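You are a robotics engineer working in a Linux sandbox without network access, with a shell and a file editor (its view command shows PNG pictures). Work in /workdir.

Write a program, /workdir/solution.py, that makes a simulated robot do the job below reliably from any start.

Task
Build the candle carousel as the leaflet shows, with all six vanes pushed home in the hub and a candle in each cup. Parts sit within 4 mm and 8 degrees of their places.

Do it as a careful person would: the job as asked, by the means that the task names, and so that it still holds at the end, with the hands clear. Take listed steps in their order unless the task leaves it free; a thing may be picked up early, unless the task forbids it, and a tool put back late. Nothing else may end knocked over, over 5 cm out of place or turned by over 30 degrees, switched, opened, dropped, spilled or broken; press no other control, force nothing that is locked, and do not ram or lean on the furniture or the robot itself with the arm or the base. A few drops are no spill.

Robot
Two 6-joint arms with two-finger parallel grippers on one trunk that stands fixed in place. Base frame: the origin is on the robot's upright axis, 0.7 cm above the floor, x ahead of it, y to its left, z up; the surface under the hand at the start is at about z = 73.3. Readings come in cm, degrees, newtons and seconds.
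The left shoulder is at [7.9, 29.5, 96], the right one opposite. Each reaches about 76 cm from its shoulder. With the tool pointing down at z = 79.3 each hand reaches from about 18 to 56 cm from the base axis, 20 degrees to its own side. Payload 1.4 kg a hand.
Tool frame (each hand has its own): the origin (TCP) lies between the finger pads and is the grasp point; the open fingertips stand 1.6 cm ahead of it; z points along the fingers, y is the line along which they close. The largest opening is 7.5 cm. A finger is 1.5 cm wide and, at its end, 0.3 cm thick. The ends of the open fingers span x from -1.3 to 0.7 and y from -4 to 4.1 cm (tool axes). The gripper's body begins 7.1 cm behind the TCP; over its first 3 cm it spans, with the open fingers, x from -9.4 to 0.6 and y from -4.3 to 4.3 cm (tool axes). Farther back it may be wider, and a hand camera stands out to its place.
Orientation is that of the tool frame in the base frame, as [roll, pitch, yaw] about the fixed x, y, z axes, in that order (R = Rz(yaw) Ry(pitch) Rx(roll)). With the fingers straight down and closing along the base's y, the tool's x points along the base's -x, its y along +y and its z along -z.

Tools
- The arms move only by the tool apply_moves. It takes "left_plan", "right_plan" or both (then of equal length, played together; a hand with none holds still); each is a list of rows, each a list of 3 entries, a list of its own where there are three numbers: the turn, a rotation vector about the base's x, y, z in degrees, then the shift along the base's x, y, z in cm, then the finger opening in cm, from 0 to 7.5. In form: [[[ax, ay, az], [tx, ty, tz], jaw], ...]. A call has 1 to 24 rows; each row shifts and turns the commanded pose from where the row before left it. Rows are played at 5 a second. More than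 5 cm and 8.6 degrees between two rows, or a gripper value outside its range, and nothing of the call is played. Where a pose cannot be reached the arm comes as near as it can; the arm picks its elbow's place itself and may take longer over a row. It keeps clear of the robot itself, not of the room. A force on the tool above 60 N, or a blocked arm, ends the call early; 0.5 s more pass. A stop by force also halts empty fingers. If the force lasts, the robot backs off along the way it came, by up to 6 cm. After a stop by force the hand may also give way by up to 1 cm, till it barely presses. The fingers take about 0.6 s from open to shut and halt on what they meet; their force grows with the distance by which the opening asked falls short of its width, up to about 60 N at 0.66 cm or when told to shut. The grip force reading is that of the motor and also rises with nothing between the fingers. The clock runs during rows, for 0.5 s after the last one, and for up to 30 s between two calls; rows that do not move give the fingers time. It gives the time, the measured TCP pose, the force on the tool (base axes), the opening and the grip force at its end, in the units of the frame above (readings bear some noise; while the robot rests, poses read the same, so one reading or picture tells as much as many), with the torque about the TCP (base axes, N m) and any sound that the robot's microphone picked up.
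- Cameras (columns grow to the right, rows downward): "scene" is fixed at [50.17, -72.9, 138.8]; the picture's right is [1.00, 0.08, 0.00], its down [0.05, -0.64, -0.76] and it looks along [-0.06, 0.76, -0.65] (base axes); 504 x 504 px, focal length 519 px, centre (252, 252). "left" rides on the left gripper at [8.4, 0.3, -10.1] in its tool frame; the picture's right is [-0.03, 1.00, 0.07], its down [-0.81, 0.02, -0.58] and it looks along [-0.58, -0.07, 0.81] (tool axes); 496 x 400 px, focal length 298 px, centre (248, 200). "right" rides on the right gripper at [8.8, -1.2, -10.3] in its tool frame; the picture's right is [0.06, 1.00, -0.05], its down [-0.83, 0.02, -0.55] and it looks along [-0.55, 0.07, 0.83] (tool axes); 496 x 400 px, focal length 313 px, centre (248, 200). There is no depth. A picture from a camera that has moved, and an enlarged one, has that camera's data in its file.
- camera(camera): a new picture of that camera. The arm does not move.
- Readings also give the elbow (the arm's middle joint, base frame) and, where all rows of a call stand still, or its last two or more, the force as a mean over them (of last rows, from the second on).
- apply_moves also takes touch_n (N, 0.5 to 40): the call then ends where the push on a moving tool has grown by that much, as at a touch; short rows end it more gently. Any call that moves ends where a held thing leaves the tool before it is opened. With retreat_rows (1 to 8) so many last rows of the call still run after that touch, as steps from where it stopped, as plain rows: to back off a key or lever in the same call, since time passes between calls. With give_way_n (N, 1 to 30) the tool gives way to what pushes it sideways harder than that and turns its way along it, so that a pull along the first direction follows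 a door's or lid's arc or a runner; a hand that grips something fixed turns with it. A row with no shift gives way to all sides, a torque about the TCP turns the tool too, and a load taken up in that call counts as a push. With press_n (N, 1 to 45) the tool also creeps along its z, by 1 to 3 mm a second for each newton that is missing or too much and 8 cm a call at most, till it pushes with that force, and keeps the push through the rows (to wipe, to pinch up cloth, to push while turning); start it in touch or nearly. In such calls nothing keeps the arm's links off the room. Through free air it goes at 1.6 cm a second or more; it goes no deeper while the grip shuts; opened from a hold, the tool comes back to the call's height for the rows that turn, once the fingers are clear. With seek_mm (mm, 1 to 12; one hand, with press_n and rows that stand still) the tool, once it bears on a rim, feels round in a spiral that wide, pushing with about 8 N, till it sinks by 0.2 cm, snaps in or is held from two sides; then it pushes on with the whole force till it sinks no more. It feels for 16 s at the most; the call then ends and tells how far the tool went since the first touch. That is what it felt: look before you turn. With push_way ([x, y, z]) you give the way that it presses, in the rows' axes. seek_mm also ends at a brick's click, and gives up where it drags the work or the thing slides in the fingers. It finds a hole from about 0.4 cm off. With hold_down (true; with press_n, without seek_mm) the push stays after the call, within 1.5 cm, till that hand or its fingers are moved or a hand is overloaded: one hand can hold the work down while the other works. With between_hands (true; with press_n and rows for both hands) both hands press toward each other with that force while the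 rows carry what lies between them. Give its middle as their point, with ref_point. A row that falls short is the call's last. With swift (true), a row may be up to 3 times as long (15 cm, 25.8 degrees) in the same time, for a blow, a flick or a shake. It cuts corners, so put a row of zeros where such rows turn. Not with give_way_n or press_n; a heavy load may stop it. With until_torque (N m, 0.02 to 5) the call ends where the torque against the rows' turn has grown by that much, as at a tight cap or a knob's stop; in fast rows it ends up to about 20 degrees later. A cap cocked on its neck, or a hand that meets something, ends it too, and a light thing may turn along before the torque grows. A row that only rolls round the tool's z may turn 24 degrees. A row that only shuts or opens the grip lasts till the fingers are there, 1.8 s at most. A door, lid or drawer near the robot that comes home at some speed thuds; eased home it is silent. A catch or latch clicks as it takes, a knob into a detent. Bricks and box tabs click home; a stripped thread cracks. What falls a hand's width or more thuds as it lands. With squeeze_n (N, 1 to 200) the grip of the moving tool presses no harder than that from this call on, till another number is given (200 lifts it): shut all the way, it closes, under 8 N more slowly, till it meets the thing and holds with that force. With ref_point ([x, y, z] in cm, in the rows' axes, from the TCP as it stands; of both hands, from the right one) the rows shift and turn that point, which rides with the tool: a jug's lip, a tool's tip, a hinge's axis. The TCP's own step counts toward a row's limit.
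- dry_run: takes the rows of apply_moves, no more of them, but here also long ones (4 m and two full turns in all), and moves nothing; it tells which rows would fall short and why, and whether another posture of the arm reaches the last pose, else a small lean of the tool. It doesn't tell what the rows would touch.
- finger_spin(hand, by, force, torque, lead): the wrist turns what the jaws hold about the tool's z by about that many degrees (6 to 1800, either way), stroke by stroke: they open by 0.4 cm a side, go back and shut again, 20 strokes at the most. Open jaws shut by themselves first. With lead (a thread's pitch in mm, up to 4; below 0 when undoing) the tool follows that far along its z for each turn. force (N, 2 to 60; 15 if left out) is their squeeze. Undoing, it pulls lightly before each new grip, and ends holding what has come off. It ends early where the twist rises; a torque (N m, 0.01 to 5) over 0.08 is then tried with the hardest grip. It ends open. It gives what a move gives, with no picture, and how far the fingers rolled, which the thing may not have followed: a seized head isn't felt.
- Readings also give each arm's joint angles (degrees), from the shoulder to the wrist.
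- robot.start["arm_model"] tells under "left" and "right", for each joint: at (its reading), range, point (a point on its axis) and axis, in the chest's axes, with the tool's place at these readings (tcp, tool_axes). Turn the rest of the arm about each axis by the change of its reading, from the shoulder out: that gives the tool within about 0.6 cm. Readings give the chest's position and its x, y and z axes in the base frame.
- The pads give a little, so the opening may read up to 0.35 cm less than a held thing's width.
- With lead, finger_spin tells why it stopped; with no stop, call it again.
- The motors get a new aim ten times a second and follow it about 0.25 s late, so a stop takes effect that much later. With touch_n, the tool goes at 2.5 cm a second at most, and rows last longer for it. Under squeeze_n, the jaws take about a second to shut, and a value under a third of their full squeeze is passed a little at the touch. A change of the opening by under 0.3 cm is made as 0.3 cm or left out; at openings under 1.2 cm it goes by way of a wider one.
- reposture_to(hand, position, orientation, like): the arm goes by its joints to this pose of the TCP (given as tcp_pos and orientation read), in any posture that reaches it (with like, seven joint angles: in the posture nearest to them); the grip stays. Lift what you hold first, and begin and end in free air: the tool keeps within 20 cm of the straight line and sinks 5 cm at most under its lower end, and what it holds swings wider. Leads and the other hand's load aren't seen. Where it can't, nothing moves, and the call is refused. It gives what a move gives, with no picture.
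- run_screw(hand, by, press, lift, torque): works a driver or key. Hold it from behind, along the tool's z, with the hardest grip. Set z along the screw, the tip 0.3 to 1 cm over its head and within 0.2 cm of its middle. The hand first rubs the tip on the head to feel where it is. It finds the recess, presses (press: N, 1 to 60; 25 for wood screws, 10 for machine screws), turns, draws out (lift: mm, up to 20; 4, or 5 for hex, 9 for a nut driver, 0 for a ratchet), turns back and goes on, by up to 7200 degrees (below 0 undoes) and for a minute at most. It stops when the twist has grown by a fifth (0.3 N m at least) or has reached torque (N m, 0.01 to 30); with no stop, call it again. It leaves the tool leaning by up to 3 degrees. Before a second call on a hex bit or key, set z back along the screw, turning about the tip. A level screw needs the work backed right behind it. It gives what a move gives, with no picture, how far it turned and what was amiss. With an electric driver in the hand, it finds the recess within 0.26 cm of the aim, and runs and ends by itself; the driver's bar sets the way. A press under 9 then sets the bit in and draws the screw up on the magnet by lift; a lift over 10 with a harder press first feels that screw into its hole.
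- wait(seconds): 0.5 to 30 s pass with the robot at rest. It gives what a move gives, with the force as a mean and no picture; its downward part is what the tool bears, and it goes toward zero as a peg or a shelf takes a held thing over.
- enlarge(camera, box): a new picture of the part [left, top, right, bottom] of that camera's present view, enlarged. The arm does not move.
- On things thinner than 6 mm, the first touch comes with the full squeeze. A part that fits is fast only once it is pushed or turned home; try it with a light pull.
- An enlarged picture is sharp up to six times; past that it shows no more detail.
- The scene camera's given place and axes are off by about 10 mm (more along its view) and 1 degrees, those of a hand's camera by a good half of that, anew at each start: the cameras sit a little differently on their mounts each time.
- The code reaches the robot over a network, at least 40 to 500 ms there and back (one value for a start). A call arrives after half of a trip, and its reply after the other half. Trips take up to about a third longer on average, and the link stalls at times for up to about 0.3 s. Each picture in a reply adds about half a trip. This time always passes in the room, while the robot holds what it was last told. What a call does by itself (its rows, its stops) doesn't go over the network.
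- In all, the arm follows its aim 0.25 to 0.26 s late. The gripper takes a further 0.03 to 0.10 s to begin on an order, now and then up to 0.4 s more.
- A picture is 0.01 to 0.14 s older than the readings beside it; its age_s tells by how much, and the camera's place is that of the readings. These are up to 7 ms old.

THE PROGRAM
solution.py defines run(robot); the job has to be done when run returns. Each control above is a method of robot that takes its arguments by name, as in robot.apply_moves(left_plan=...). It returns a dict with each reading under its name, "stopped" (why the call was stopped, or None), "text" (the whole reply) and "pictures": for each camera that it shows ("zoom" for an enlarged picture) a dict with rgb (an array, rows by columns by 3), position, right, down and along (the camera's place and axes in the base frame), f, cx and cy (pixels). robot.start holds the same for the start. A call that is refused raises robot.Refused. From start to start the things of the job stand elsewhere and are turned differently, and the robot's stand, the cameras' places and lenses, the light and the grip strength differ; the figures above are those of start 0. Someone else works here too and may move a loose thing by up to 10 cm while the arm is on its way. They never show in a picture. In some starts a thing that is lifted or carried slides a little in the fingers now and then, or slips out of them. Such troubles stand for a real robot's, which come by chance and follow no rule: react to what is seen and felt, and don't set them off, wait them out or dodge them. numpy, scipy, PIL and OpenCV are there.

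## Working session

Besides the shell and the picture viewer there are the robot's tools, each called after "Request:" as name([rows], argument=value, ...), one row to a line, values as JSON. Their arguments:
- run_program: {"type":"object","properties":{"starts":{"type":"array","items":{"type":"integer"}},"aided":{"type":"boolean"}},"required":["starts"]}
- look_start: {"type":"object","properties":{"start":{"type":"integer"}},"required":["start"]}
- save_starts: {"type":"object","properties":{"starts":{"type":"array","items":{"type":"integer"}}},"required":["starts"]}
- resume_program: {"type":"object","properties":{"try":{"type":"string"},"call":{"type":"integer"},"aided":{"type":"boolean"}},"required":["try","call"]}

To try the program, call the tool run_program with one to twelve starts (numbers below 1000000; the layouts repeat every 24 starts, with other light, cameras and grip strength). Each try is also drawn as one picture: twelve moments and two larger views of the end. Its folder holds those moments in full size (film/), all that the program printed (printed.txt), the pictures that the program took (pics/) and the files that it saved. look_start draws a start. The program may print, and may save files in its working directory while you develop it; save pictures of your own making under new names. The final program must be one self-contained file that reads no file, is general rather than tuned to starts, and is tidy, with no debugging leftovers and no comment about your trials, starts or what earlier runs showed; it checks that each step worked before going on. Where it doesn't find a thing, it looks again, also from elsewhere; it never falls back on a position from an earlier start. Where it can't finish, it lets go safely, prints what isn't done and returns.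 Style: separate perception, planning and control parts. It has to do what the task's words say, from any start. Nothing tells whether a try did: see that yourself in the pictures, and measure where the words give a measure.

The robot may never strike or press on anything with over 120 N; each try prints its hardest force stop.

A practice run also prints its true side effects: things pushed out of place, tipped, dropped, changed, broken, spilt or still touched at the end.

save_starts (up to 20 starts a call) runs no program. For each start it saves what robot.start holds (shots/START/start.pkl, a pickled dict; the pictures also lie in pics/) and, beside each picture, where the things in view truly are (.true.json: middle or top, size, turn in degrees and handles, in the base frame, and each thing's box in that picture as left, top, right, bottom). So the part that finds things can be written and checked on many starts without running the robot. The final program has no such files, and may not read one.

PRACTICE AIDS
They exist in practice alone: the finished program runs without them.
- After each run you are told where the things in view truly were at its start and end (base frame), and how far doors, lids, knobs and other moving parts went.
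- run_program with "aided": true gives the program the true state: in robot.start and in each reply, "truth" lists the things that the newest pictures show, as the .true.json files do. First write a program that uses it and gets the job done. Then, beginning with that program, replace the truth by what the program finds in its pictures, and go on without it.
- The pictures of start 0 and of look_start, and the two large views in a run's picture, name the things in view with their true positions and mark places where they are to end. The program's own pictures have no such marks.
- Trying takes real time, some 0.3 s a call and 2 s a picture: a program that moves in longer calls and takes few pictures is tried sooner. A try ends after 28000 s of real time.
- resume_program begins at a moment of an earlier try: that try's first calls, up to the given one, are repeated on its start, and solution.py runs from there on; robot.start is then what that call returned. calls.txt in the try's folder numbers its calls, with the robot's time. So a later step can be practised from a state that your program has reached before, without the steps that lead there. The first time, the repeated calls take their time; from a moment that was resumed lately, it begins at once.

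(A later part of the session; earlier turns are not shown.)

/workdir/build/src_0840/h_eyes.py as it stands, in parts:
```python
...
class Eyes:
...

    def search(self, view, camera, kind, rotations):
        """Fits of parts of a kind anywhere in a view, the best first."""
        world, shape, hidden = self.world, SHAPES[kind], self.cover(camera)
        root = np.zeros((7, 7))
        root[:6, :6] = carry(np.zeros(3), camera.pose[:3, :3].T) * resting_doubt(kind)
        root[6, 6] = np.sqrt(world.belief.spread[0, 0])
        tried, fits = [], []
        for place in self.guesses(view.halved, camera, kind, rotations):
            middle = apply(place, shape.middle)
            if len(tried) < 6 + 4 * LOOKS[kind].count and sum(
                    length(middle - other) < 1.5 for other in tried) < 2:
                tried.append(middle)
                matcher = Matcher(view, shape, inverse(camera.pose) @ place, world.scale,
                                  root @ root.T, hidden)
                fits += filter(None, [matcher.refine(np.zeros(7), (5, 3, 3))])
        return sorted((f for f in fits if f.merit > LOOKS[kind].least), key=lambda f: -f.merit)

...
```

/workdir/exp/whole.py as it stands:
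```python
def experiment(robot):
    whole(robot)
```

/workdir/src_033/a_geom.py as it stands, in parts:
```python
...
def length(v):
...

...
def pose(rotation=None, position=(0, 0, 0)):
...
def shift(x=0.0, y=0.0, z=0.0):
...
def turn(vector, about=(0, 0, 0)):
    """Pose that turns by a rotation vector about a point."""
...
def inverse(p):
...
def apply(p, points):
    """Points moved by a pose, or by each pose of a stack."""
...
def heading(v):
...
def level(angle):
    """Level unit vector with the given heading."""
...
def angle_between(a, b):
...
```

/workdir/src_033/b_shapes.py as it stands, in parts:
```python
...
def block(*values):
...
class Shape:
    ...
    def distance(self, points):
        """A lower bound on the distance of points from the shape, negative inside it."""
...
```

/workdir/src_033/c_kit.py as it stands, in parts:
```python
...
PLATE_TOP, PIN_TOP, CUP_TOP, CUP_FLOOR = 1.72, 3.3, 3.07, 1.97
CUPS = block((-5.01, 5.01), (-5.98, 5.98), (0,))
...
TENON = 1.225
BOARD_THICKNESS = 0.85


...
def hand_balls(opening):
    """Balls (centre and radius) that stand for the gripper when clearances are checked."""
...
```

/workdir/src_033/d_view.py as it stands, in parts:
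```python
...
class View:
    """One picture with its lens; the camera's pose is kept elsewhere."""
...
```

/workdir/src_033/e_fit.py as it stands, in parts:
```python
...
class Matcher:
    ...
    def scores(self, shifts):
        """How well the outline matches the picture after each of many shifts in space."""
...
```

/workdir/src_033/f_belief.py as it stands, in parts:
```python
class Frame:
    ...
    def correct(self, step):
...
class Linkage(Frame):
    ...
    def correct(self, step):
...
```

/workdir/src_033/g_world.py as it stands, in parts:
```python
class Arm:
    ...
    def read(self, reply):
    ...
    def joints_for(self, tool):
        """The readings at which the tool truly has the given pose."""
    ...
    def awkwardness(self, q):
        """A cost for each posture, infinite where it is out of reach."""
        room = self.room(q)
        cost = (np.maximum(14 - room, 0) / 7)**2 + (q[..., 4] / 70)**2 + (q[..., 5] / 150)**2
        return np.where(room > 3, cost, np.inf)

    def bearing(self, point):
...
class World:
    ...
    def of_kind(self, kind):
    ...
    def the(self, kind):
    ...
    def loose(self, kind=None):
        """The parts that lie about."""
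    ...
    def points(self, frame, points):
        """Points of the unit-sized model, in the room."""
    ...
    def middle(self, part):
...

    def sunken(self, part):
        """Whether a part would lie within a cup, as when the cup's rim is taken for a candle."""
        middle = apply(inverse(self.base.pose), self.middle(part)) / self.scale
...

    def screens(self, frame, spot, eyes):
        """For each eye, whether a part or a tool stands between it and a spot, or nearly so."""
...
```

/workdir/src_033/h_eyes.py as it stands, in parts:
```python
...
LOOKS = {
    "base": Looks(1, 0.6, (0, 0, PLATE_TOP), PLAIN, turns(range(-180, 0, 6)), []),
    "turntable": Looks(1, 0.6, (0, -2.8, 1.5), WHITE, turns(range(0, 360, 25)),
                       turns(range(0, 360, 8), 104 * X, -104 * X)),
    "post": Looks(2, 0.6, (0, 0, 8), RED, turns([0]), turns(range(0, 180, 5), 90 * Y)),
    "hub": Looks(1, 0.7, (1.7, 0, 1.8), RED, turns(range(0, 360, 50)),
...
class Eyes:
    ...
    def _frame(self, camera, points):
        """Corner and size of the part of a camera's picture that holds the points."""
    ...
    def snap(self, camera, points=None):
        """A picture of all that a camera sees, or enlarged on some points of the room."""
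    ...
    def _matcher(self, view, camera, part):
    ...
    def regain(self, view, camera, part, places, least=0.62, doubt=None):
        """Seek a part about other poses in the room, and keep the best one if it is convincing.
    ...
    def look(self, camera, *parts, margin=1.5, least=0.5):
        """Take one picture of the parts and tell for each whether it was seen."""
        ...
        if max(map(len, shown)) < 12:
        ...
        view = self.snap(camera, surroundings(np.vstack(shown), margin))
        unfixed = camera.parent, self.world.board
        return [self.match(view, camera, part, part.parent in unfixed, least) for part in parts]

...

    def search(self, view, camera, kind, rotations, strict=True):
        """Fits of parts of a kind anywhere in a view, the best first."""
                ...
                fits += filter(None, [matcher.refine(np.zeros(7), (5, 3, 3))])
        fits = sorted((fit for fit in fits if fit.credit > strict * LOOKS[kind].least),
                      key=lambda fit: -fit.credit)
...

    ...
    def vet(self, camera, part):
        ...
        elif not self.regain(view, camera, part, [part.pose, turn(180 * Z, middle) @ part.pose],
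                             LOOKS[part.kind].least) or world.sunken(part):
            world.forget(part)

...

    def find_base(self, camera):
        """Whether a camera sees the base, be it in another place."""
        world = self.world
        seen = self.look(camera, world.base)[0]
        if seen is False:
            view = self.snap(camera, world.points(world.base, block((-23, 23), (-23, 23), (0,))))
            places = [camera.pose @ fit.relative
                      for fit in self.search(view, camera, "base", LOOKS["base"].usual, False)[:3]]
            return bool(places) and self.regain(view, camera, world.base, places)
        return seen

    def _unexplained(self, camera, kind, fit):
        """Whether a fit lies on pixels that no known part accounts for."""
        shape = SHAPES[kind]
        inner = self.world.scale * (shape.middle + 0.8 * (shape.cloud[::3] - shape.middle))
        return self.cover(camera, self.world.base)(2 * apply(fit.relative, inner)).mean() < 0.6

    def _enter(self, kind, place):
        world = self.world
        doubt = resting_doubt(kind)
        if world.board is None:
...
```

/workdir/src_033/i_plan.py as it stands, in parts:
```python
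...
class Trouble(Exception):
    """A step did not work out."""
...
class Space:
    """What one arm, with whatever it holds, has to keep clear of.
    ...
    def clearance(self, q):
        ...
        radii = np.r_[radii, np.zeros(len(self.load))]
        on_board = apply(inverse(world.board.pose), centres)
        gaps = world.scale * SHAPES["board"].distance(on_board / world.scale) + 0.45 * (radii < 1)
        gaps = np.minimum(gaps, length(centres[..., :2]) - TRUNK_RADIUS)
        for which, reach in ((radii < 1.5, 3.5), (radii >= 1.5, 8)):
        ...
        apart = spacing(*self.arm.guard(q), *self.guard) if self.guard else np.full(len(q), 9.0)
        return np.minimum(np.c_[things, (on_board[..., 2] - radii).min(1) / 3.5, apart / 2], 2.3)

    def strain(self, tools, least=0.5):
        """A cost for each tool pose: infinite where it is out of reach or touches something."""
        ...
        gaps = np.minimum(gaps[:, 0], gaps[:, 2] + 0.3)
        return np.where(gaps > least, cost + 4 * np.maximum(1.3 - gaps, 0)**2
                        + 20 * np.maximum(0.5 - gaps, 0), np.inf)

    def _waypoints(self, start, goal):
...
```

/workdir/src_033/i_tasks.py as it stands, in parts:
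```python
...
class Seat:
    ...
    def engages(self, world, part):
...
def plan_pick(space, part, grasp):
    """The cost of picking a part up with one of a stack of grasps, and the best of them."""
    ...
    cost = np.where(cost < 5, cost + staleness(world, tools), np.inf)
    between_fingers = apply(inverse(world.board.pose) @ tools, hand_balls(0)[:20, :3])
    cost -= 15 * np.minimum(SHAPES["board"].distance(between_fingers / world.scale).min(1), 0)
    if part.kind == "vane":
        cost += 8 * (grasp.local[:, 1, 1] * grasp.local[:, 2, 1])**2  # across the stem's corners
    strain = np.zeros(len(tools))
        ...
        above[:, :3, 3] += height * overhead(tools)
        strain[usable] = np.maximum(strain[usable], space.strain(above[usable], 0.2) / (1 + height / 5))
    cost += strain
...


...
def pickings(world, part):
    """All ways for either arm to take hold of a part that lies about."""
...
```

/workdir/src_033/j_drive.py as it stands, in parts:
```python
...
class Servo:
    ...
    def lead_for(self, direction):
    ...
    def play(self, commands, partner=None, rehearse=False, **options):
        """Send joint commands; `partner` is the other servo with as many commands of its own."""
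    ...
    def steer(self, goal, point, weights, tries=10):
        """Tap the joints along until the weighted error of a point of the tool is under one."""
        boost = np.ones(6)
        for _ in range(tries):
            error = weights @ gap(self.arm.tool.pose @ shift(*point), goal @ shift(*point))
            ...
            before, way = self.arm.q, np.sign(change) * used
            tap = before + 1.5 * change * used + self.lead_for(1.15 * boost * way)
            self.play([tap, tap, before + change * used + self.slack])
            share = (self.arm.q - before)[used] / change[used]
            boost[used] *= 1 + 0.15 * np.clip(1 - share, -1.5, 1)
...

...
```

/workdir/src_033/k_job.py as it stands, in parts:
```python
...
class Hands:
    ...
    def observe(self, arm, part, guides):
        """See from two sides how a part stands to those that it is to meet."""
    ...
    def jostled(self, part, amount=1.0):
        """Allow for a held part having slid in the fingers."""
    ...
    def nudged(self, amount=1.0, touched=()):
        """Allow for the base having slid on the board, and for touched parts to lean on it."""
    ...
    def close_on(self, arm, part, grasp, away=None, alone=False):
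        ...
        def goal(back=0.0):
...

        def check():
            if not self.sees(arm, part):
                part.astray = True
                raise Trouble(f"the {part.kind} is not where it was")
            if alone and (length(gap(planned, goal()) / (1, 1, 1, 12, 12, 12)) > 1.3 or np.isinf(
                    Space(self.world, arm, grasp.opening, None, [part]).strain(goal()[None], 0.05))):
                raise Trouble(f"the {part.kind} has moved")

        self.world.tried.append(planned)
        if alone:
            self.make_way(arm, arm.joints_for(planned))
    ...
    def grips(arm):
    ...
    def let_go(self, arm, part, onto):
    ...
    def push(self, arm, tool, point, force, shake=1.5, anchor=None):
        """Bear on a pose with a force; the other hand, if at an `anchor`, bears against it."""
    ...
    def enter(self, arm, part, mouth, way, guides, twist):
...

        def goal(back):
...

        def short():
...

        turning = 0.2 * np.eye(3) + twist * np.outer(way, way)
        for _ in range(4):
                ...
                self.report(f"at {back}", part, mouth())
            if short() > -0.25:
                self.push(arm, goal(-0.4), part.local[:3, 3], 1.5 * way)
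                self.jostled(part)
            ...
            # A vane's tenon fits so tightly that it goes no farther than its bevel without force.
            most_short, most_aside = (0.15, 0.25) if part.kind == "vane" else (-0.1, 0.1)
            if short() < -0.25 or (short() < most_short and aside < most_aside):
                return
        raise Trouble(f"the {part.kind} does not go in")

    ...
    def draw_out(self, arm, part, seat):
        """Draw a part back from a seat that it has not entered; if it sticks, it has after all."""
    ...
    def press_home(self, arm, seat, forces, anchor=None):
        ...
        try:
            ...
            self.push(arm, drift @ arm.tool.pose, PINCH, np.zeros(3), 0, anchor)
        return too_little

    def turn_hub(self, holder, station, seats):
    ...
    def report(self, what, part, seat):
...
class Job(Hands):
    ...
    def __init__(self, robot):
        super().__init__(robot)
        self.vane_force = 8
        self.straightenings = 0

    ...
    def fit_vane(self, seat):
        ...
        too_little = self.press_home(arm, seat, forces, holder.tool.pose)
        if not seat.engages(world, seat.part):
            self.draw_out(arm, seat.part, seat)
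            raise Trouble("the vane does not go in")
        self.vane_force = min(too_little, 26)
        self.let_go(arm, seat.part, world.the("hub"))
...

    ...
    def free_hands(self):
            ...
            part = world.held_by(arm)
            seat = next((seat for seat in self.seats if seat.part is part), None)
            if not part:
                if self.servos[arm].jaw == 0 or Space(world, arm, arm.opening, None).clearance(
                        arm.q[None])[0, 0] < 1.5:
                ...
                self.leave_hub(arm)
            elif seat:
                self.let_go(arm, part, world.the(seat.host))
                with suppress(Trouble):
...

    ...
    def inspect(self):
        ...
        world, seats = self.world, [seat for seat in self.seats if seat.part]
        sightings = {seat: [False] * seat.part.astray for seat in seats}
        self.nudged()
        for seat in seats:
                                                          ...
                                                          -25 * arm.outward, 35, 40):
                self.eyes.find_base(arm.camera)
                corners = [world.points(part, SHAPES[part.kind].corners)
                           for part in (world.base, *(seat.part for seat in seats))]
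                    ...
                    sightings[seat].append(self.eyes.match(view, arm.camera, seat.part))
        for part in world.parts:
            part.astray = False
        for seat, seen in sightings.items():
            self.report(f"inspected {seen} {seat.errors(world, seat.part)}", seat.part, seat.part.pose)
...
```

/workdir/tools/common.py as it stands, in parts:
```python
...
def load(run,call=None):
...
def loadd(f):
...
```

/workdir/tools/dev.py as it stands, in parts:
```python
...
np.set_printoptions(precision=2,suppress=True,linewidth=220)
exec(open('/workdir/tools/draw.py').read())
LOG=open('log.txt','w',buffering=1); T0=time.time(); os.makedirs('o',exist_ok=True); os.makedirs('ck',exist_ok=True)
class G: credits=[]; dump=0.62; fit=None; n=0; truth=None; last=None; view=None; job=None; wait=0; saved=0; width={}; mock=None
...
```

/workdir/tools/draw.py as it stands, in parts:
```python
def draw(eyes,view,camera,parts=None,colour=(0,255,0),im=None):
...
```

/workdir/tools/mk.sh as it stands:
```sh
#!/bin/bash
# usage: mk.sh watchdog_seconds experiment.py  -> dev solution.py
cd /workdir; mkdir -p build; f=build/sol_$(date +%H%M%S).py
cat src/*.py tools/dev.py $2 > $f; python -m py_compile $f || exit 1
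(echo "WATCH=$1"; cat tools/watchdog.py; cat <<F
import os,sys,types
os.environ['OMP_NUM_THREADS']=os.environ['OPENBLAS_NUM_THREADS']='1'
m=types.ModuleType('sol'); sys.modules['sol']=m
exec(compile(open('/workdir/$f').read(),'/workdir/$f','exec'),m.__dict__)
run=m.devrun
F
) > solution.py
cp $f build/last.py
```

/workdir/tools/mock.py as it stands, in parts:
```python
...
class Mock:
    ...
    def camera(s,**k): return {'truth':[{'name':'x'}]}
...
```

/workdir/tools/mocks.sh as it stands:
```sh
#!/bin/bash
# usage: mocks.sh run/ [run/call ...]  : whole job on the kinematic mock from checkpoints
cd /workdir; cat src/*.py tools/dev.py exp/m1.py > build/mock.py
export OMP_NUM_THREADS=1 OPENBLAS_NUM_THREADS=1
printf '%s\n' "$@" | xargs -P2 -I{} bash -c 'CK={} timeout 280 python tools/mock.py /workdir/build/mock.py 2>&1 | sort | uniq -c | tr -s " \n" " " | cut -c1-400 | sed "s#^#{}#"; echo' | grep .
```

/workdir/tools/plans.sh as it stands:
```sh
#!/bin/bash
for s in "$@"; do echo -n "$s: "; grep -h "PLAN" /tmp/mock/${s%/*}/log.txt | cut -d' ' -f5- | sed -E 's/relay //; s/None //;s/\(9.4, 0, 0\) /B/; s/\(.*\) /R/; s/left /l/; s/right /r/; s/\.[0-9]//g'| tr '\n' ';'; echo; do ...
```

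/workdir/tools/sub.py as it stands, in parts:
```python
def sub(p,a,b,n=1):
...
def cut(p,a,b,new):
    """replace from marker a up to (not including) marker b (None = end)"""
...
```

```bash
cd /workdir && cat > /tmp/e.py <<'E'
exec(open('/workdir/tools/sub.py').read())
sub('src/j_drive.py','''        boost = np.ones(6)
''','''        boost, aim = np.ones(6), self.arm.q
''')
sub('src/j_drive.py','''            tap = before + 1.5 * change * used + self.lead_for(1.15 * boost * way)
            self.play([tap, tap, before + change * used + self.slack])
''','''            aim = np.where(used, before + change, aim)
            tap = aim + 0.5 * change * used + self.lead_for(1.15 * boost * way)
            self.play([tap, tap, aim + self.slack])
''')
sub('src/g_world.py','''        return np.where(room > 3, cost, np.inf)
''','''        cost += (np.maximum(48 - q[..., 2], 0) / 10)**2  # a nearly straight arm is hard to steer
        return np.where(room > 3, cost, np.inf)
''')
cut('src/g_world.py','    def sunken(','    def screens(','''    def rules_out(self, part):
        """Whether a part would lie off the table, or within a cup, whose rim looks like a candle."""
        on_board, on_base = (apply(inverse(frame.pose), self.middle(part)) / self.scale
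                             for frame in (self.board, self.base))
        in_cup = length((on_base - CUPS)[:, :2]).min() < 1.5 and on_base[2] < CUP_TOP + 0.6
        return in_cup or on_board[1] < TABLE_EDGE

''')
sub('src/h_eyes.py','world.sunken(part)','world.rules_out(part)')
sub('src/c_kit.py','BOARD_THICKNESS = 0.85\n','BOARD_THICKNESS, TABLE_EDGE = 0.85, -28.0\n')
sub('src/h_eyes.py','unfixed = camera.parent, self.world.board\n','unfixed = camera.parent, self.world.board, *self.world.of_kind("turntable")\n')
cut('src/h_eyes.py','    def find_base(','    def _unexplained(','''    def find_base(self, camera):
        """Whether a camera sees the base, be it in another place with all that it carries."""
        world, base = self.world, self.world.base
        seen = self.look(camera, base)[0]
        if seen is not False:
            return seen
        view = self.snap(camera, world.points(base, block((-23, 23), (-23, 23), (0, 12))))
        shifts = block(*[np.arange(-12, 12, 0.3)] * 2, (0,))
        shifts, local, found = shifts[length(shifts) < 12], base.local, []
        for yaw in range(-60, 61, 4):
            base.local = local @ turn(yaw * Z)
            score = sum(self._matcher(view.halved, camera, part).scores(shifts @ camera.pose[:3, :3])
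                        for part in world.parts if base in (part, part.parent))
            found.append((score.max(), shift(*shifts[score.argmax()]) @ base.pose))
        base.local = local
        found.sort(key=lambda each: -each[0])
        return self.regain(view, camera, base,
                           [place for score, place in found[:5] if score > 0.8 * found[0][0]])

''')
cut('src/k_job.py','''            if short() > -0.25:
''','''        raise Trouble(f"the {part.kind} does not go in")''','''            if short() > -0.25 or aside() > 0.4:
                self.push(arm, goal(-0.4), part.local[:3, 3], 1.5 * way)
                self.jostled(part)
                self.nudged(1, guides)
                self.observe(arm, part, guides)
                self.report("shaken", part, mouth())
            # A vane's tenon fits so tightly that it goes no farther than its bevel without force.
            started = (0.15, 0.25) if part.kind == "vane" else (-0.1, 0.1)
            if np.less((short(), aside()), (started, (-0.25, 0.5))).all(1).any():
                return
''')
sub('src/k_job.py','''        turning = 0.2 * np.eye(3)''','''        def aside():
            return length(np.cross((mouth() - part.pose)[:3, 3], way))

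        turning = 0.2 * np.eye(3)''')
E
python /tmp/e.py; grep -h "shaken" runs/03[23]_*/log.txt | grep -v vane | sed -E 's/.*\* (\w+) shaken \[([^]]*)\].*/\1 \2/' | awk '$4<-0.25 {print $1, sqrt($2*$2+$3*$3), $4}' | sort -k2 -n | tail -8; grep -h "shaken" runs/03[23]_*/log.txt | grep vane | sed -E 's/.*\* (\w+) shaken \[([^]]*)\].*/\1 \2/' | awk '{print $1, sqrt($2*$2+$3*$3+$4*$4), $2,$3,$4}' | sort -k2 -n | tail -4; python - <<'E'
import json,glob
d=json.load(open(glob.glob('/workdir/shots/18/pics/*scene.true.json')[0])); 
for t in (d if isinstance(d,list) else d['things']): print(t['name'],t.get('centre') or t.get('top'),t.get('size'),t.get('turn_deg',t.get('turn')))
E
```

```text
candle 0.156205 -1.11
candle 0.19105 -0.41
candle 0.192354 -1.11
bridge 0.228035 -0.3
bridge 0.270185 -1.17
bridge 0.302655 -1.06
turntable 0.377359 -0.28
bridge 0.380132 -0.92
vane 0.271662 -0.03 -0.27 -0.
vane 0.283019 -0.01 -0.28 -0.04
vane 0.32573 0.06 -0.32 0.01
vane 0.466905 0.46 -0. -0.08
carousel turntable [57.0, 24.2, 83.3] [8.5, 8.5, 17.9] None
carousel post [59.7, 41.4, 82.3] [1.6, 1.6, 15.4] None
carousel post [59.7, 35.9, 82.3] [1.6, 1.6, 15.4] None
carousel bridge [37.2, 21.8, 74.9] [15.9, 2.4, 1.1] None
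vane hub [47.9, 20.7, 76.6] [4.8, 5.6, 4.5] None
carousel vane [34.1, 3.4, 74.4] [10.8, 3.7, 2.1] None
carousel vane [34.9, -20.9, 74.2] [10.8, 3.7, 2.1] None
carousel vane [52.9, -14.5, 74.9] [10.8, 3.7, 2.1] None
carousel vane [42.4, -22.0, 76.1] [10.8, 3.7, 2.1] None
carousel vane [50.9, -24.8, 76.1] [10.8, 3.7, 2.1] None
carousel vane [58.9, -23.4, 76.1] [10.8, 3.7, 2.1] None
carousel candle [35.6, 50.5, 76.0] [1.7, 1.7, 5.1] None
carousel candle [54.1, 45.6, 76.8] [1.7, 1.7, 5.1] None
carousel candle [54.0, 50.0, 76.0] [1.7, 1.7, 5.1] None
carousel candle [45.9, 44.7, 76.8] [1.7, 1.7, 5.1] None
carousel project board [50.5, 7.6, 74.7] [77.7, 28.7, 2.4] None
```

```bash
cd /workdir && cat > /tmp/e.py <<'E'
exec(open('/workdir/tools/sub.py').read())
cut('src/k_job.py','''            started = (0.15, 0.25)''','''                return
        raise Trouble(f"the {part.kind} does not go in")''','''            most_short, most_aside = (0.15, 0.25) if part.kind == "vane" else (-0.1, 0.1)
            if short() < most_short and aside() < (0.5 if short() < -0.25 else most_aside):
''')
E
python /tmp/e.py; cat > /tmp/t.py <<'E'
exec(open('/workdir/tools/common.py').read())
if sys.argv[1]=='0':
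  m=[]
  for f in glob.glob('/workdir/runs/03[23]_*/ck/0[0-5]*.pkl'):
    w=pickle.load(open(f,'rb'))[0].world
    m+=[(round(float(apply(inverse(w.board.pose),w.middle(p))[1]/w.scale)),p.kind,f.split('/')[3]) for p in w.loose()]
  print(sorted(set(m))[:6])
rng=np.random.default_rng(int(sys.argv[1]))
L=['033_start18/ck/disc0645','033_start20/ck/disc0828','033_start3/ck/disc0618','033_start8/ck/disc1216','033_start9/ck/disc0494','033_start9/ck/disc1029','032_start0/ck/disc0102','032_start0/ck/disc0219','032_start11/ck/disc0462','032_start11/ck/disc0672','032_start4/ck/disc0324','032_start7/ck/disc0908','033_start1/ck/disc0022','033_start18/ck/disc0712']
for f in L[int(sys.argv[1])::2]:
  for k in range(2):
    e,v,cam=loadd('/workdir/runs/%s.pkl'%f); w=e.world
    if '0712' in f:
        w0=load('033_start18',667).world; w0.arms[1].q=w.arms[1].q; w0.arms[1].linkage.q=w.arms[1].linkage.q; w0.arms[1].linkage.correct(0); w=e.world=w0; cam=w.arms[1].camera
    e.lenses={cam.kind:v}
    def snap(camera,points=None):
        c,s=(np.zeros(2),v.size) if points is None else e._frame(camera,points); c=c.astype(int); s=s.astype(int); z=504/s[0]
        rgb=cv2.resize(v.rgb[c[1]:c[1]+s[1],c[0]:c[0]+s[0]],None,fx=z,fy=z,interpolation=cv2.INTER_AREA if z<1 else cv2.INTER_CUBIC); cc=(v.centre+.5-c)*z
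        return View(dict(rgb=rgb,f=v.f*z,cx=cc[0],cy=cc[1]))
    e.snap=snap; P=w.base.pose; d=rng.uniform(1.5,10)*level(rng.uniform(0,360)); a=rng.uniform(-25,25)
    w.base.local=shift(*d)@w.base.local@turn(a*Z); t=time.time(); r=e.find_base(cam)
    print(f,cam.kind,sum(p.parent is w.base for p in w.parts),d[:2].round(),round(a),r,gap(P,w.base.pose)[[0,1,2,5]],'%.0fs'%(time.time()-t),flush=True)
E
export OMP_NUM_THREADS=1 OPENBLAS_NUM_THREADS=1; timeout 500 python /tmp/t.py 0 > /tmp/a0 2>&1 & timeout 500 python /tmp/t.py 1 > /tmp/a1 2>&1; wait; cat /tmp/a0 /tmp/a1
```

```text
[(-20, 'bridge', '032_start0'), (-20, 'candle', '032_start4'), (-20, 'vane', '032_start18'), (-20, 'vane', '033_start18'), (-19, 'bridge', '032_start20'), (-19, 'bridge', '033_start20')]
033_start18/ck/disc0645 scene 8 [-1.  7.] -23 True [ 0.01 -0.01  0.03 -0.13] 3s
033_start18/ck/disc0645 scene 8 [ 1. -2.] 21 True [ 0.01 -0.    0.01 -0.06] 3s
033_start3/ck/disc0618 scene 8 [-1. -7.] 2 True [ 0.05 -0.08 -0.18 -0.08] 2s
033_start3/ck/disc0618 scene 8 [ 4. -9.] -25 True [ 0.03 -0.06 -0.14 -0.08] 2s
033_start9/ck/disc0494 scene 7 [9. 2.] 11 True [ 0.07 -0.07 -0.13  0.02] 3s
033_start9/ck/disc0494 scene 7 [ 2. -2.] 2 True [ 0.08 -0.07 -0.13 -0.05] 3s
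032_start0/ck/disc0102 left 0 [-4.  2.] -24 True [ 0.01 -0.02 -0.04  0.09] 1s
032_start0/ck/disc0102 left 0 [-1. -2.] 7 True [-0.01  0.01 -0.    0.05] 0s
032_start11/ck/disc0462 scene 4 [-5.  4.] 25 True [-0.06 -0.06  0.18  0.11] 2s
032_start11/ck/disc0462 scene 4 [-4. -9.] 8 True [-0.05 -0.05  0.17  0.15] 2s
032_start4/ck/disc0324 scene 4 [-6.  5.] -18 True [ 0.03 -0.03 -0.06 -0.13] 2s
032_start4/ck/disc0324 scene 4 [-8. -1.] -9 True [ 0.02 -0.03 -0.05 -0.12] 2s
Traceback (most recent call last):
  File "/tmp/t.py", line 20, in <module>
    e.snap=snap; P=w.base.pose; d=rng.uniform(1.5,10)*level(rng.uniform(0,360)); a=rng.uniform(-25,25)
                   ^^^^^^^^^^^
AttributeError: 'NoneType' object has no attribute 'pose'
033_start20/ck/disc0828 scene 8 [ 6. -2.] -18 True [ 0.04  0.04 -0.11 -0.13] 3s
033_start20/ck/disc0828 scene 8 [-4.  9.] -4 True [ 0.04  0.05 -0.09  0.09] 3s
033_start8/ck/disc1216 scene 8 [-7.  5.] 2 True [ 0.05  0.01 -0.08 -0.05] 3s
033_start8/ck/disc1216 scene 8 [ 0. -2.] 2 True [ 0.01 -0.03  0.08  0.02] 2s
033_start9/ck/disc1029 scene 8 [ 1. -4.] -10 True [ 0.13 -0.16 -0.41 -0.17] 3s
033_start9/ck/disc1029 scene 8 [4. 4.] -5 True [ 0.13 -0.17 -0.43 -0.27] 3s
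032_start0/ck/disc0219 scene 1 [-0.  3.] 13 True [-0.01  0.12 -0.09 -0.03] 1s
032_start0/ck/disc0219 scene 1 [-4.  0.] 24 True [ 0.    0.15 -0.1  -0.06] 1s
032_start11/ck/disc0672 scene 6 [ -2. -10.] 2 True [ 0.06  0.05 -0.11  0.1 ] 3s
032_start11/ck/disc0672 scene 6 [2. 3.] 23 True [ 0.06  0.06 -0.14  0.08] 3s
032_start7/ck/disc0908 scene 8 [4. 4.] 6 True [ 0.06 -0.03 -0.08  0.02] 3s
032_start7/ck/disc0908 scene 8 [-6. -5.] 21 True [ 0.04 -0.02 -0.06 -0.06] 3s
033_start18/ck/disc0712 right 8 [-2. -0.] -2 True [ 1.07  1.11 -0.18  1.04] 3s
033_start18/ck/disc0712 right 8 [-1. -2.] 18 True [ 1.08  1.11 -0.18  1.03] 3s
```

```bash
cd /workdir && cat > /tmp/e.py <<'E'
exec(open('/workdir/tools/sub.py').read())
sub('src/h_eyes.py','''        return self.regain(view, camera, base,
                           [place for score, place in found[:5] if score > 0.8 * found[0][0]])
''','''        places = [place for score, place in found[:5] if score > 0.8 * found[0][0]]
        return self.regain(view, camera, base, places, doubt=(0.7, 0.7, 0, 0, 0, 6))
''')
sub('src/i_plan.py','''        gaps = world.scale * SHAPES["board"].distance(on_board / world.scale) + 0.45 * (radii < 1)
''','''        leeway = 0.22 * (radii < 1)  # the fingers and their load may all but touch the board
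        gaps = leeway + world.scale * SHAPES["board"].distance(
            (on_board + np.outer(leeway, Z)) / world.scale)
''')
sub('src/h_eyes.py','def search(self, view, camera, kind, rotations, strict=True)','def search(self, view, camera, kind, rotations)')
sub('src/h_eyes.py','strict * LOOKS','LOOKS')
E
python /tmp/e.py; cat > /tmp/t.py <<'E'
import sys
exec(open('/workdir/tools/common.py').read().replace('/src/','/'+sys.argv[1]+'/'))
for run,c in [('033_start6',1285)]+[('033_start%d'%s,None) for s in (1,2,3,5,8,9,10,18,20,22,23)]+[('032_start%d'%s,None) for s in (0,4,7,11,12,17,19,21)]:
    w=load(run,c).world; out=[]; sp=cache(lambda arm,o: Space(w,arm,o,None))
    for part in w.loose('vane'):
        best=(np.inf,)
        for _,arm,g in sorted(pickings(w,part),key=lambda s:s[2].cost):
            if g.cost+1>best[0]: break
            cst,gg=plan_pick(sp(arm,g.opening),part,g)
            if cst+g.cost<best[0]: best=(cst+g.cost,g.hold.spot[0],g.play)
        out.append('%.0f'%best[0]+('(%s,%s)'%best[1:] if len(best)>1 and best[0]>9 else ''))
    print(run[9:],' '.join(out),flush=True)
E
export OMP_NUM_THREADS=1 OPENBLAS_NUM_THREADS=1; timeout 550 python /tmp/t.py src_033 > /tmp/a0 2>&1 & timeout 550 python /tmp/t.py src > /tmp/a1 2>&1; wait; paste -d'|' /tmp/a0 /tmp/a1
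```

```text
6 10(2.75,1.3)|6 11(2.75,1.3)
1 6 2 5 2 2 1|1 6 2 5 2 3 1
2 6 8 2 2 2 7|2 7 9 2 2 2 8
3 5 3 2 2 4 12(1.8,2.2)|3 5 4 2 2 4 13(1.8,2.2)
5 5 2 7 5 4 10(2.75,1.3)|5 5 2 7 5 4 12(2.3,0.7)
8 2 2 inf 6 2 3|8 2 2 inf 6 2 3
9 2 1 6 2 2 4|9 3 1 7 2 1 4
10 5 5 3 2 5 14(2.3,2.2)|10 5 5 3 2 6 14(2.3,2.2)
18 4 8 5 4 1 1|18 4 10(2.3,1.3) 5 4 1 1
20 3 20(2.3,0.7) 5 6 4 6|20 4 21(2.3,0.7) 5 6 4 11(2.3,1.3)
22 2 2 4 5 12(2.3,1.3) 6|22 2 3 4 5 13(1.8,1.3) 6
23 5 5 2 2 1 3|23 5 5 2 3 1 2
0 2 4 4 5 7 5|0 2 4 4 5 7 5
4 2 9(2.3,1.3) 4 2 5 4|4 2 10(1.8,1.3) 4 2 5 5
7 1 2 inf 7 4 14(3.2,2.2)|7 1 2 inf 7 4 17(2.75,2.2)
11 14(1.8,2.2) 5 2 5 5 4|11 inf 5 2 6 5 4
12 5 16(2.3,1.3) 2 5 1 1|12 5 17(2.3,0.7) 2 5 1 1
17 4 2 2 6 6 1|17 4 2 2 6 6 1
19 9 11(2.3,1.3) 2 3 2 6|19 9(1.8,2.2) 13(2.3,0.7) 2 2 2 8
21 2 2 0 3 11(2.3,1.3) 3|21 2 2 0 3 13(1.8,1.3) 3
```

```bash
cd /workdir && cp src_033/i_plan.py src/i_plan.py && cat > /tmp/t.py <<'E'
exec(open('/workdir/tools/common.py').read())
for run,c,k in [('033_start6',1285,0),('032_start11',None,0),('033_start8',None,2),('033_start8',1210,0),('032_start7',None,2),('033_start20',None,1)]:
    w=load(run,c).world; out=[]; sp=cache(lambda arm,o: Space(w,arm,o,None)); part=w.loose('vane')[k]
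    print(run,'tenon',part.pose[:3,3],'on board',part.local[:3,3]/w.scale,'heading',heading(part.pose[:3,0]).round(),heading(part.local[:3,0]).round(),part.pose[2,:3])
    for _,arm,g in pickings(w,part):
        cst,gg=plan_pick(sp(arm,g.opening),part,g)
        if np.isfinite(cst):
            b=hand_balls(round(g.opening,1)); P=apply(inverse(w.board.pose)@shift(z=0.5)@part.pose@gg.local,b[:,:3]); d=(w.scale*SHAPES['board'].distance(P/w.scale)-b[:,3]).min()
            T=part.pose@gg.local; out.append((cst+g.cost,d,g.hold.spot[0],g.hold.facing[0,0],g.play,g.pinch[2],angle_between(T[:3,2],-Z),arm.joints_for(T)[2]))
    top=-9
    for o in sorted(out):
        if o[1]>top+.03: top=o[1]; print('   ',np.array(o))
E
timeout 500 python /tmp/t.py; tools/sm.sh 033_start8 1200 1260
```

```text
033_start6 tenon [ 40.02 -35.8   74.24] on board [ 35.42 -11.91   0.55] heading 137.0 -137.0 [ 0.01 -0.24  0.97]
    [ 10.14   0.08   2.75  -1.     1.3    1.49   9.73 117.93]
    [ 10.18   0.12   2.75  -1.     1.3    1.49  14.71 122.87]
    [ 10.23   0.15   2.75  -1.     1.3    1.49  19.69 127.58]
    [ 10.49   0.2    2.75  -1.     1.3    1.49  24.69 132.06]
    [ 10.71   0.26   2.75  -1.     1.3    1.49  29.68 136.3 ]
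    [ 10.9    0.3    2.75  -1.     1.3    1.49  34.68 140.26]
    [ 11.6    0.34   2.75  -1.     1.3    1.49  39.67 143.93]
    [ 12.93   0.38   2.75  -1.     1.3    1.49  44.67 147.25]
    [ 14.77   0.44   2.75  -1.     1.3    1.49  49.67 150.18]
    [ 17.78   0.5    2.75  -1.     0.7    1.49  34.68 140.26]
    [ 19.31   0.54   3.2   -1.     1.3    1.49  34.68 140.95]
032_start11 tenon [ 57.19 -35.11  75.74] on board [35.88  4.48  0.5 ] heading 33.0 120.0 [ 0.   -0.2   0.98]
    [14.13 -0.17  1.8   1.    2.2   1.49 50.11 96.88]
033_start8 tenon [ 66.46 -26.44  74.6 ] on board [28.2  13.04 -0.27] heading -83.0 2.0 [ 0.01 -0.64  0.77]
033_start8 tenon [ 65.88 -25.93  74.98] on board [28.23 13.07 -0.28] heading -83.0 2.0 [ 0.01 -0.64  0.77]
032_start7 tenon [ 68.86 -11.44  74.68] on board [24.03 17.72 -0.55] heading -125.0 -39.0 [0.12 0.64 0.76]
033_start20 tenon [ 66.05 -16.49  76.29] on board [21.   12.56  0.57] heading 113.0 -161.0 [ 0.01 -0.25  0.97]
    [20.39  0.3   2.3  -1.    0.7   1.49 29.61 56.95]
14N:-0.02;rel [0.03 0.02 0.51];
1210 vane;1210 TROUBLE there is no way to grasp a vane ;1210 FORGET vane [66.54 -31.52 75.04];
1217 vane;1217 r:vane [66 -31 75.26] t21 y-263;g0.87;1250 l:vane [33 -20 88.97] t66 y-41;
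```

```bash
cd /workdir && cat > /tmp/e.py <<'E'
exec(open('/workdir/tools/sub.py').read())
sub('src/g_world.py','''    def rules_out(''','''    def from_board(self, points):
        """The distance of points from the board and all that is fixed, negative inside."""
        on_board = apply(inverse(self.board.pose), points)
        return self.scale * SHAPES["board"].distance(on_board / self.scale)

    def rules_out(''')
sub('src/i_plan.py','''        on_board = apply(inverse(world.board.pose), centres)
        gaps = world.scale * SHAPES["board"].distance(on_board / world.scale) + 0.45 * (radii < 1)
''','''        heights = apply(inverse(world.board.pose), centres)[..., 2] - radii
        gaps = world.from_board(centres) + 0.45 * (radii < 1)  # fingers may all but touch it
''')
sub('src/i_plan.py','(on_board[..., 2] - radii).min(1) / 3.5','heights.min(1) / 3.5')
sub('src/i_plan.py','''        return np.where(gaps > least, cost + 4 * np.maximum(1.3 - gaps, 0)**2
                        + 20 * np.maximum(0.5 - gaps, 0), np.inf)
''','''        near, close, grazing = (np.maximum(bound - gaps, 0) for bound in (1.3, 0.5, 0.2))
        return np.where(hopeful & (gaps > least), cost + 4 * near**2 + 20 * close + 150 * grazing, np.inf)
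''')
cut('src/i_tasks.py','''    between_fingers = ''','''    if part.kind == "vane":
        cost += 8''','''    cost -= 15 * np.minimum(world.from_board(apply(tools, hand_balls(0)[:20, :3])).min(1), 0)
    fingers = hand_balls(round(grasp.opening, 1))
    beside_rests = (world.from_board(apply(tools, fingers[:, :3]) + 0.5 * Z) - fingers[:, 3]).min(1)
    cost += (5 + 8 * len(world.tried)) * np.maximum(0.5 - beside_rests, 0)
''')
sub('src/i_tasks.py','space.strain(above[usable], 0.2)','space.strain(above[usable], -0.2)')
sub('src/k_job.py','''            if alone and (length(gap(planned, goal()) / (1, 1, 1, 12, 12, 12)) > 1.3 or np.isinf(
                    Space(self.world, arm, grasp.opening, None, [part]).strain(goal()[None], 0.05))):
                raise Trouble(f"the {part.kind} has moved")

''','''            if alone and (length(gap(planned, goal()) / (1, 1, 1, 12, 12, 12)) > 1.3
                          or strain() > foreseen + 25):
                raise Trouble(f"the {part.kind} has moved")

        foreseen = strain()
''')
sub('src/k_job.py','''        def check():
            if not self.sees''','''        def strain():
            return Space(self.world, arm, grasp.opening, None, [part]).strain(goal()[None], -0.4)[0]

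        def check():
            if not self.sees''')
# draw out what has not gone in
sub('src/k_job.py','''        if not seat.engages(world, seat.part):
            self.draw_out(arm, seat.part, seat)
            raise Trouble("the vane does not go in")
        self.vane_force''','''        self.vane_force''')
sub('src/k_job.py','''        return too_little
''','''        if not seat.engages(self.world, seat.part):
            raise Trouble(f"the {seat.kind} does not go in")
        return too_little
''')
sub('src/k_job.py','''            seat = next((seat for seat in self.seats if seat.part is part), None)
            if not part:
''','''            seat = next((seat for seat in self.seats if part and seat.part is part), None)
            if seat and not seat.done and self.grips(arm) and not seat.engages(world, part):
                self.draw_out(arm, part, seat)
            if not part:
''')
sub('src/k_job.py','''            elif seat:
                self.let_go(arm, part, world.the(seat.host))''','''            elif seat and seat.part:
                self.let_go(arm, part, world.the(seat.host))''')
sub('src/k_job.py','''                self.eyes.find_base(arm.camera)
                corners''','''                lost.append(self.eyes.find_base(arm.camera) is False)
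                corners''')
sub('src/k_job.py','''        sightings = {seat: [False] * seat.part.astray for seat in seats}
''','''        sightings, lost = {seat: [False] * seat.part.astray for seat in seats}, []
''')
sub('src/k_job.py','''        for part in world.parts:
            part.astray = False
        for seat, seen''','''        if all(lost) and self.eyes.find_base(world.overview) is False:
            raise Trouble("the base is not to be seen")
        for part in world.parts:
            part.astray = False
        for seat, seen''')
E
python /tmp/e.py; timeout 500 python /tmp/t.py; grep -h "see .* base False" runs/03[23]_*/log.txt | awk '{print $4}' | sort | uniq -c;  grep -c "see .* base False" runs/03[23]_*/log.txt | grep -v ":0"
```

```text
033_start6 tenon [ 40.02 -35.8   74.24] on board [ 35.42 -11.91   0.55] heading 137.0 -137.0 [ 0.01 -0.24  0.97]
    [ 13.49   0.3    2.75  -1.     1.3    1.49  34.68 140.26]
    [ 13.68   0.34   2.75  -1.     1.3    1.49  39.67 143.93]
    [ 14.44   0.38   2.75  -1.     1.3    1.49  44.67 147.25]
    [ 15.59   0.44   2.75  -1.     1.3    1.49  49.67 150.18]
    [ 17.78   0.5    2.75  -1.     0.7    1.49  34.68 140.26]
    [ 19.31   0.54   3.2   -1.     1.3    1.49  34.68 140.95]
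032_start11 tenon [ 57.19 -35.11  75.74] on board [35.88  4.48  0.5 ] heading 33.0 120.0 [ 0.   -0.2   0.98]
    [17.46 -0.17  1.8   1.    2.2   1.49 50.11 96.88]
033_start8 tenon [ 66.46 -26.44  74.6 ] on board [28.2  13.04 -0.27] heading -83.0 2.0 [ 0.01 -0.64  0.77]
    [32.37 -0.19  2.75 -1.    0.7   1.26 20.28 52.07]
    [42.02 -0.15  2.75 -1.    0.7   1.49 31.2  41.31]
    [43.39 -0.08  2.75 -1.    0.7   1.49 21.04 51.83]
033_start8 tenon [ 65.88 -25.93  74.98] on board [28.23 13.07 -0.28] heading -83.0 2.0 [ 0.01 -0.64  0.77]
    [27.93 -0.21  2.75 -1.    0.7   1.26 20.38 57.62]
    [38.84 -0.06  2.75 -1.    0.7   1.49 21.11 57.29]
032_start7 tenon [ 68.86 -11.44  74.68] on board [24.03 17.72 -0.55] heading -125.0 -39.0 [0.12 0.64 0.76]
    [27.01  0.24  2.75 -1.    0.7   1.49 36.42 45.03]
    [27.33  0.35  3.2  -1.    2.2   1.49 39.28 38.22]
    [28.33  0.43  3.2  -1.    1.3   1.49 39.28 38.22]
033_start20 tenon [ 66.05 -16.49  76.29] on board [21.   12.56  0.57] heading 113.0 -161.0 [ 0.01 -0.25  0.97]
    [21.41  0.3   2.3  -1.    0.7   1.49 29.61 56.95]
      4 left
     10 right
     20 scene
runs/032_start12/log.txt:2
runs/032_start19/log.txt:3
runs/032_start22/log.txt:1
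runs/033_start18/log.txt:28
```

```bash
cd /workdir && python - <<'E'
exec(open('/workdir/tools/sub.py').read())
sub('tools/dev.py',"exec(open('/workdir/tools/draw.py').read())\n",open('/workdir/tools/draw.py').read()+"\n")
sub('tools/mk.sh',"exec(compile(open('/workdir/$f').read(),'/workdir/$f','exec'),m.__dict__)","exec(compile($(python -c \"print(repr(open('$f').read()))\"),'/workdir/$f','exec'),m.__dict__)")
E
tools/mk.sh 9000 exp/whole.py && python -m py_compile solution.py && wc solution.py && timeout 200 python tools/pre.py; timeout 570 tools/mocks.sh 033_start18/ 032_start7/; tools/plans.sh 033_start18/ 032_start7/; grep -h TROUBLE /tmp/mock/033_start18/log.txt /tmp/mock/032_start7/log.txt | head
```

```text
    10  14935 137875 solution.py
missing [] [True, True, True] True
mount diff [ 0.01  0.   -0.02 -0.    0.    0.  ]
033_start18/ 1 built 1 rows 5304 pics 343 
032_start7/ 1 built 1 rows 5363 pics 343 
033_start18/: 0 l0s;3 l7s;1 l1s;0 l1s;1 l0s;0 l0s;0 l0s;7 lR3s;2 l1s;-3 rB3s;10 rB3s;10 rB4s;11 rB4s;13 rB4s;19 rB7s;
032_start7/: 0 l0s;0 l1s;0 l1s;0 l0s;1 l0s;0 l0s;0 l0s;5 l2s;1 l0s;3 rSv6s;10 rB2s;10 rB2s;12 rB3s;13 rB5s;24 rB13s;37 rSv5s;11 rB1s;
```

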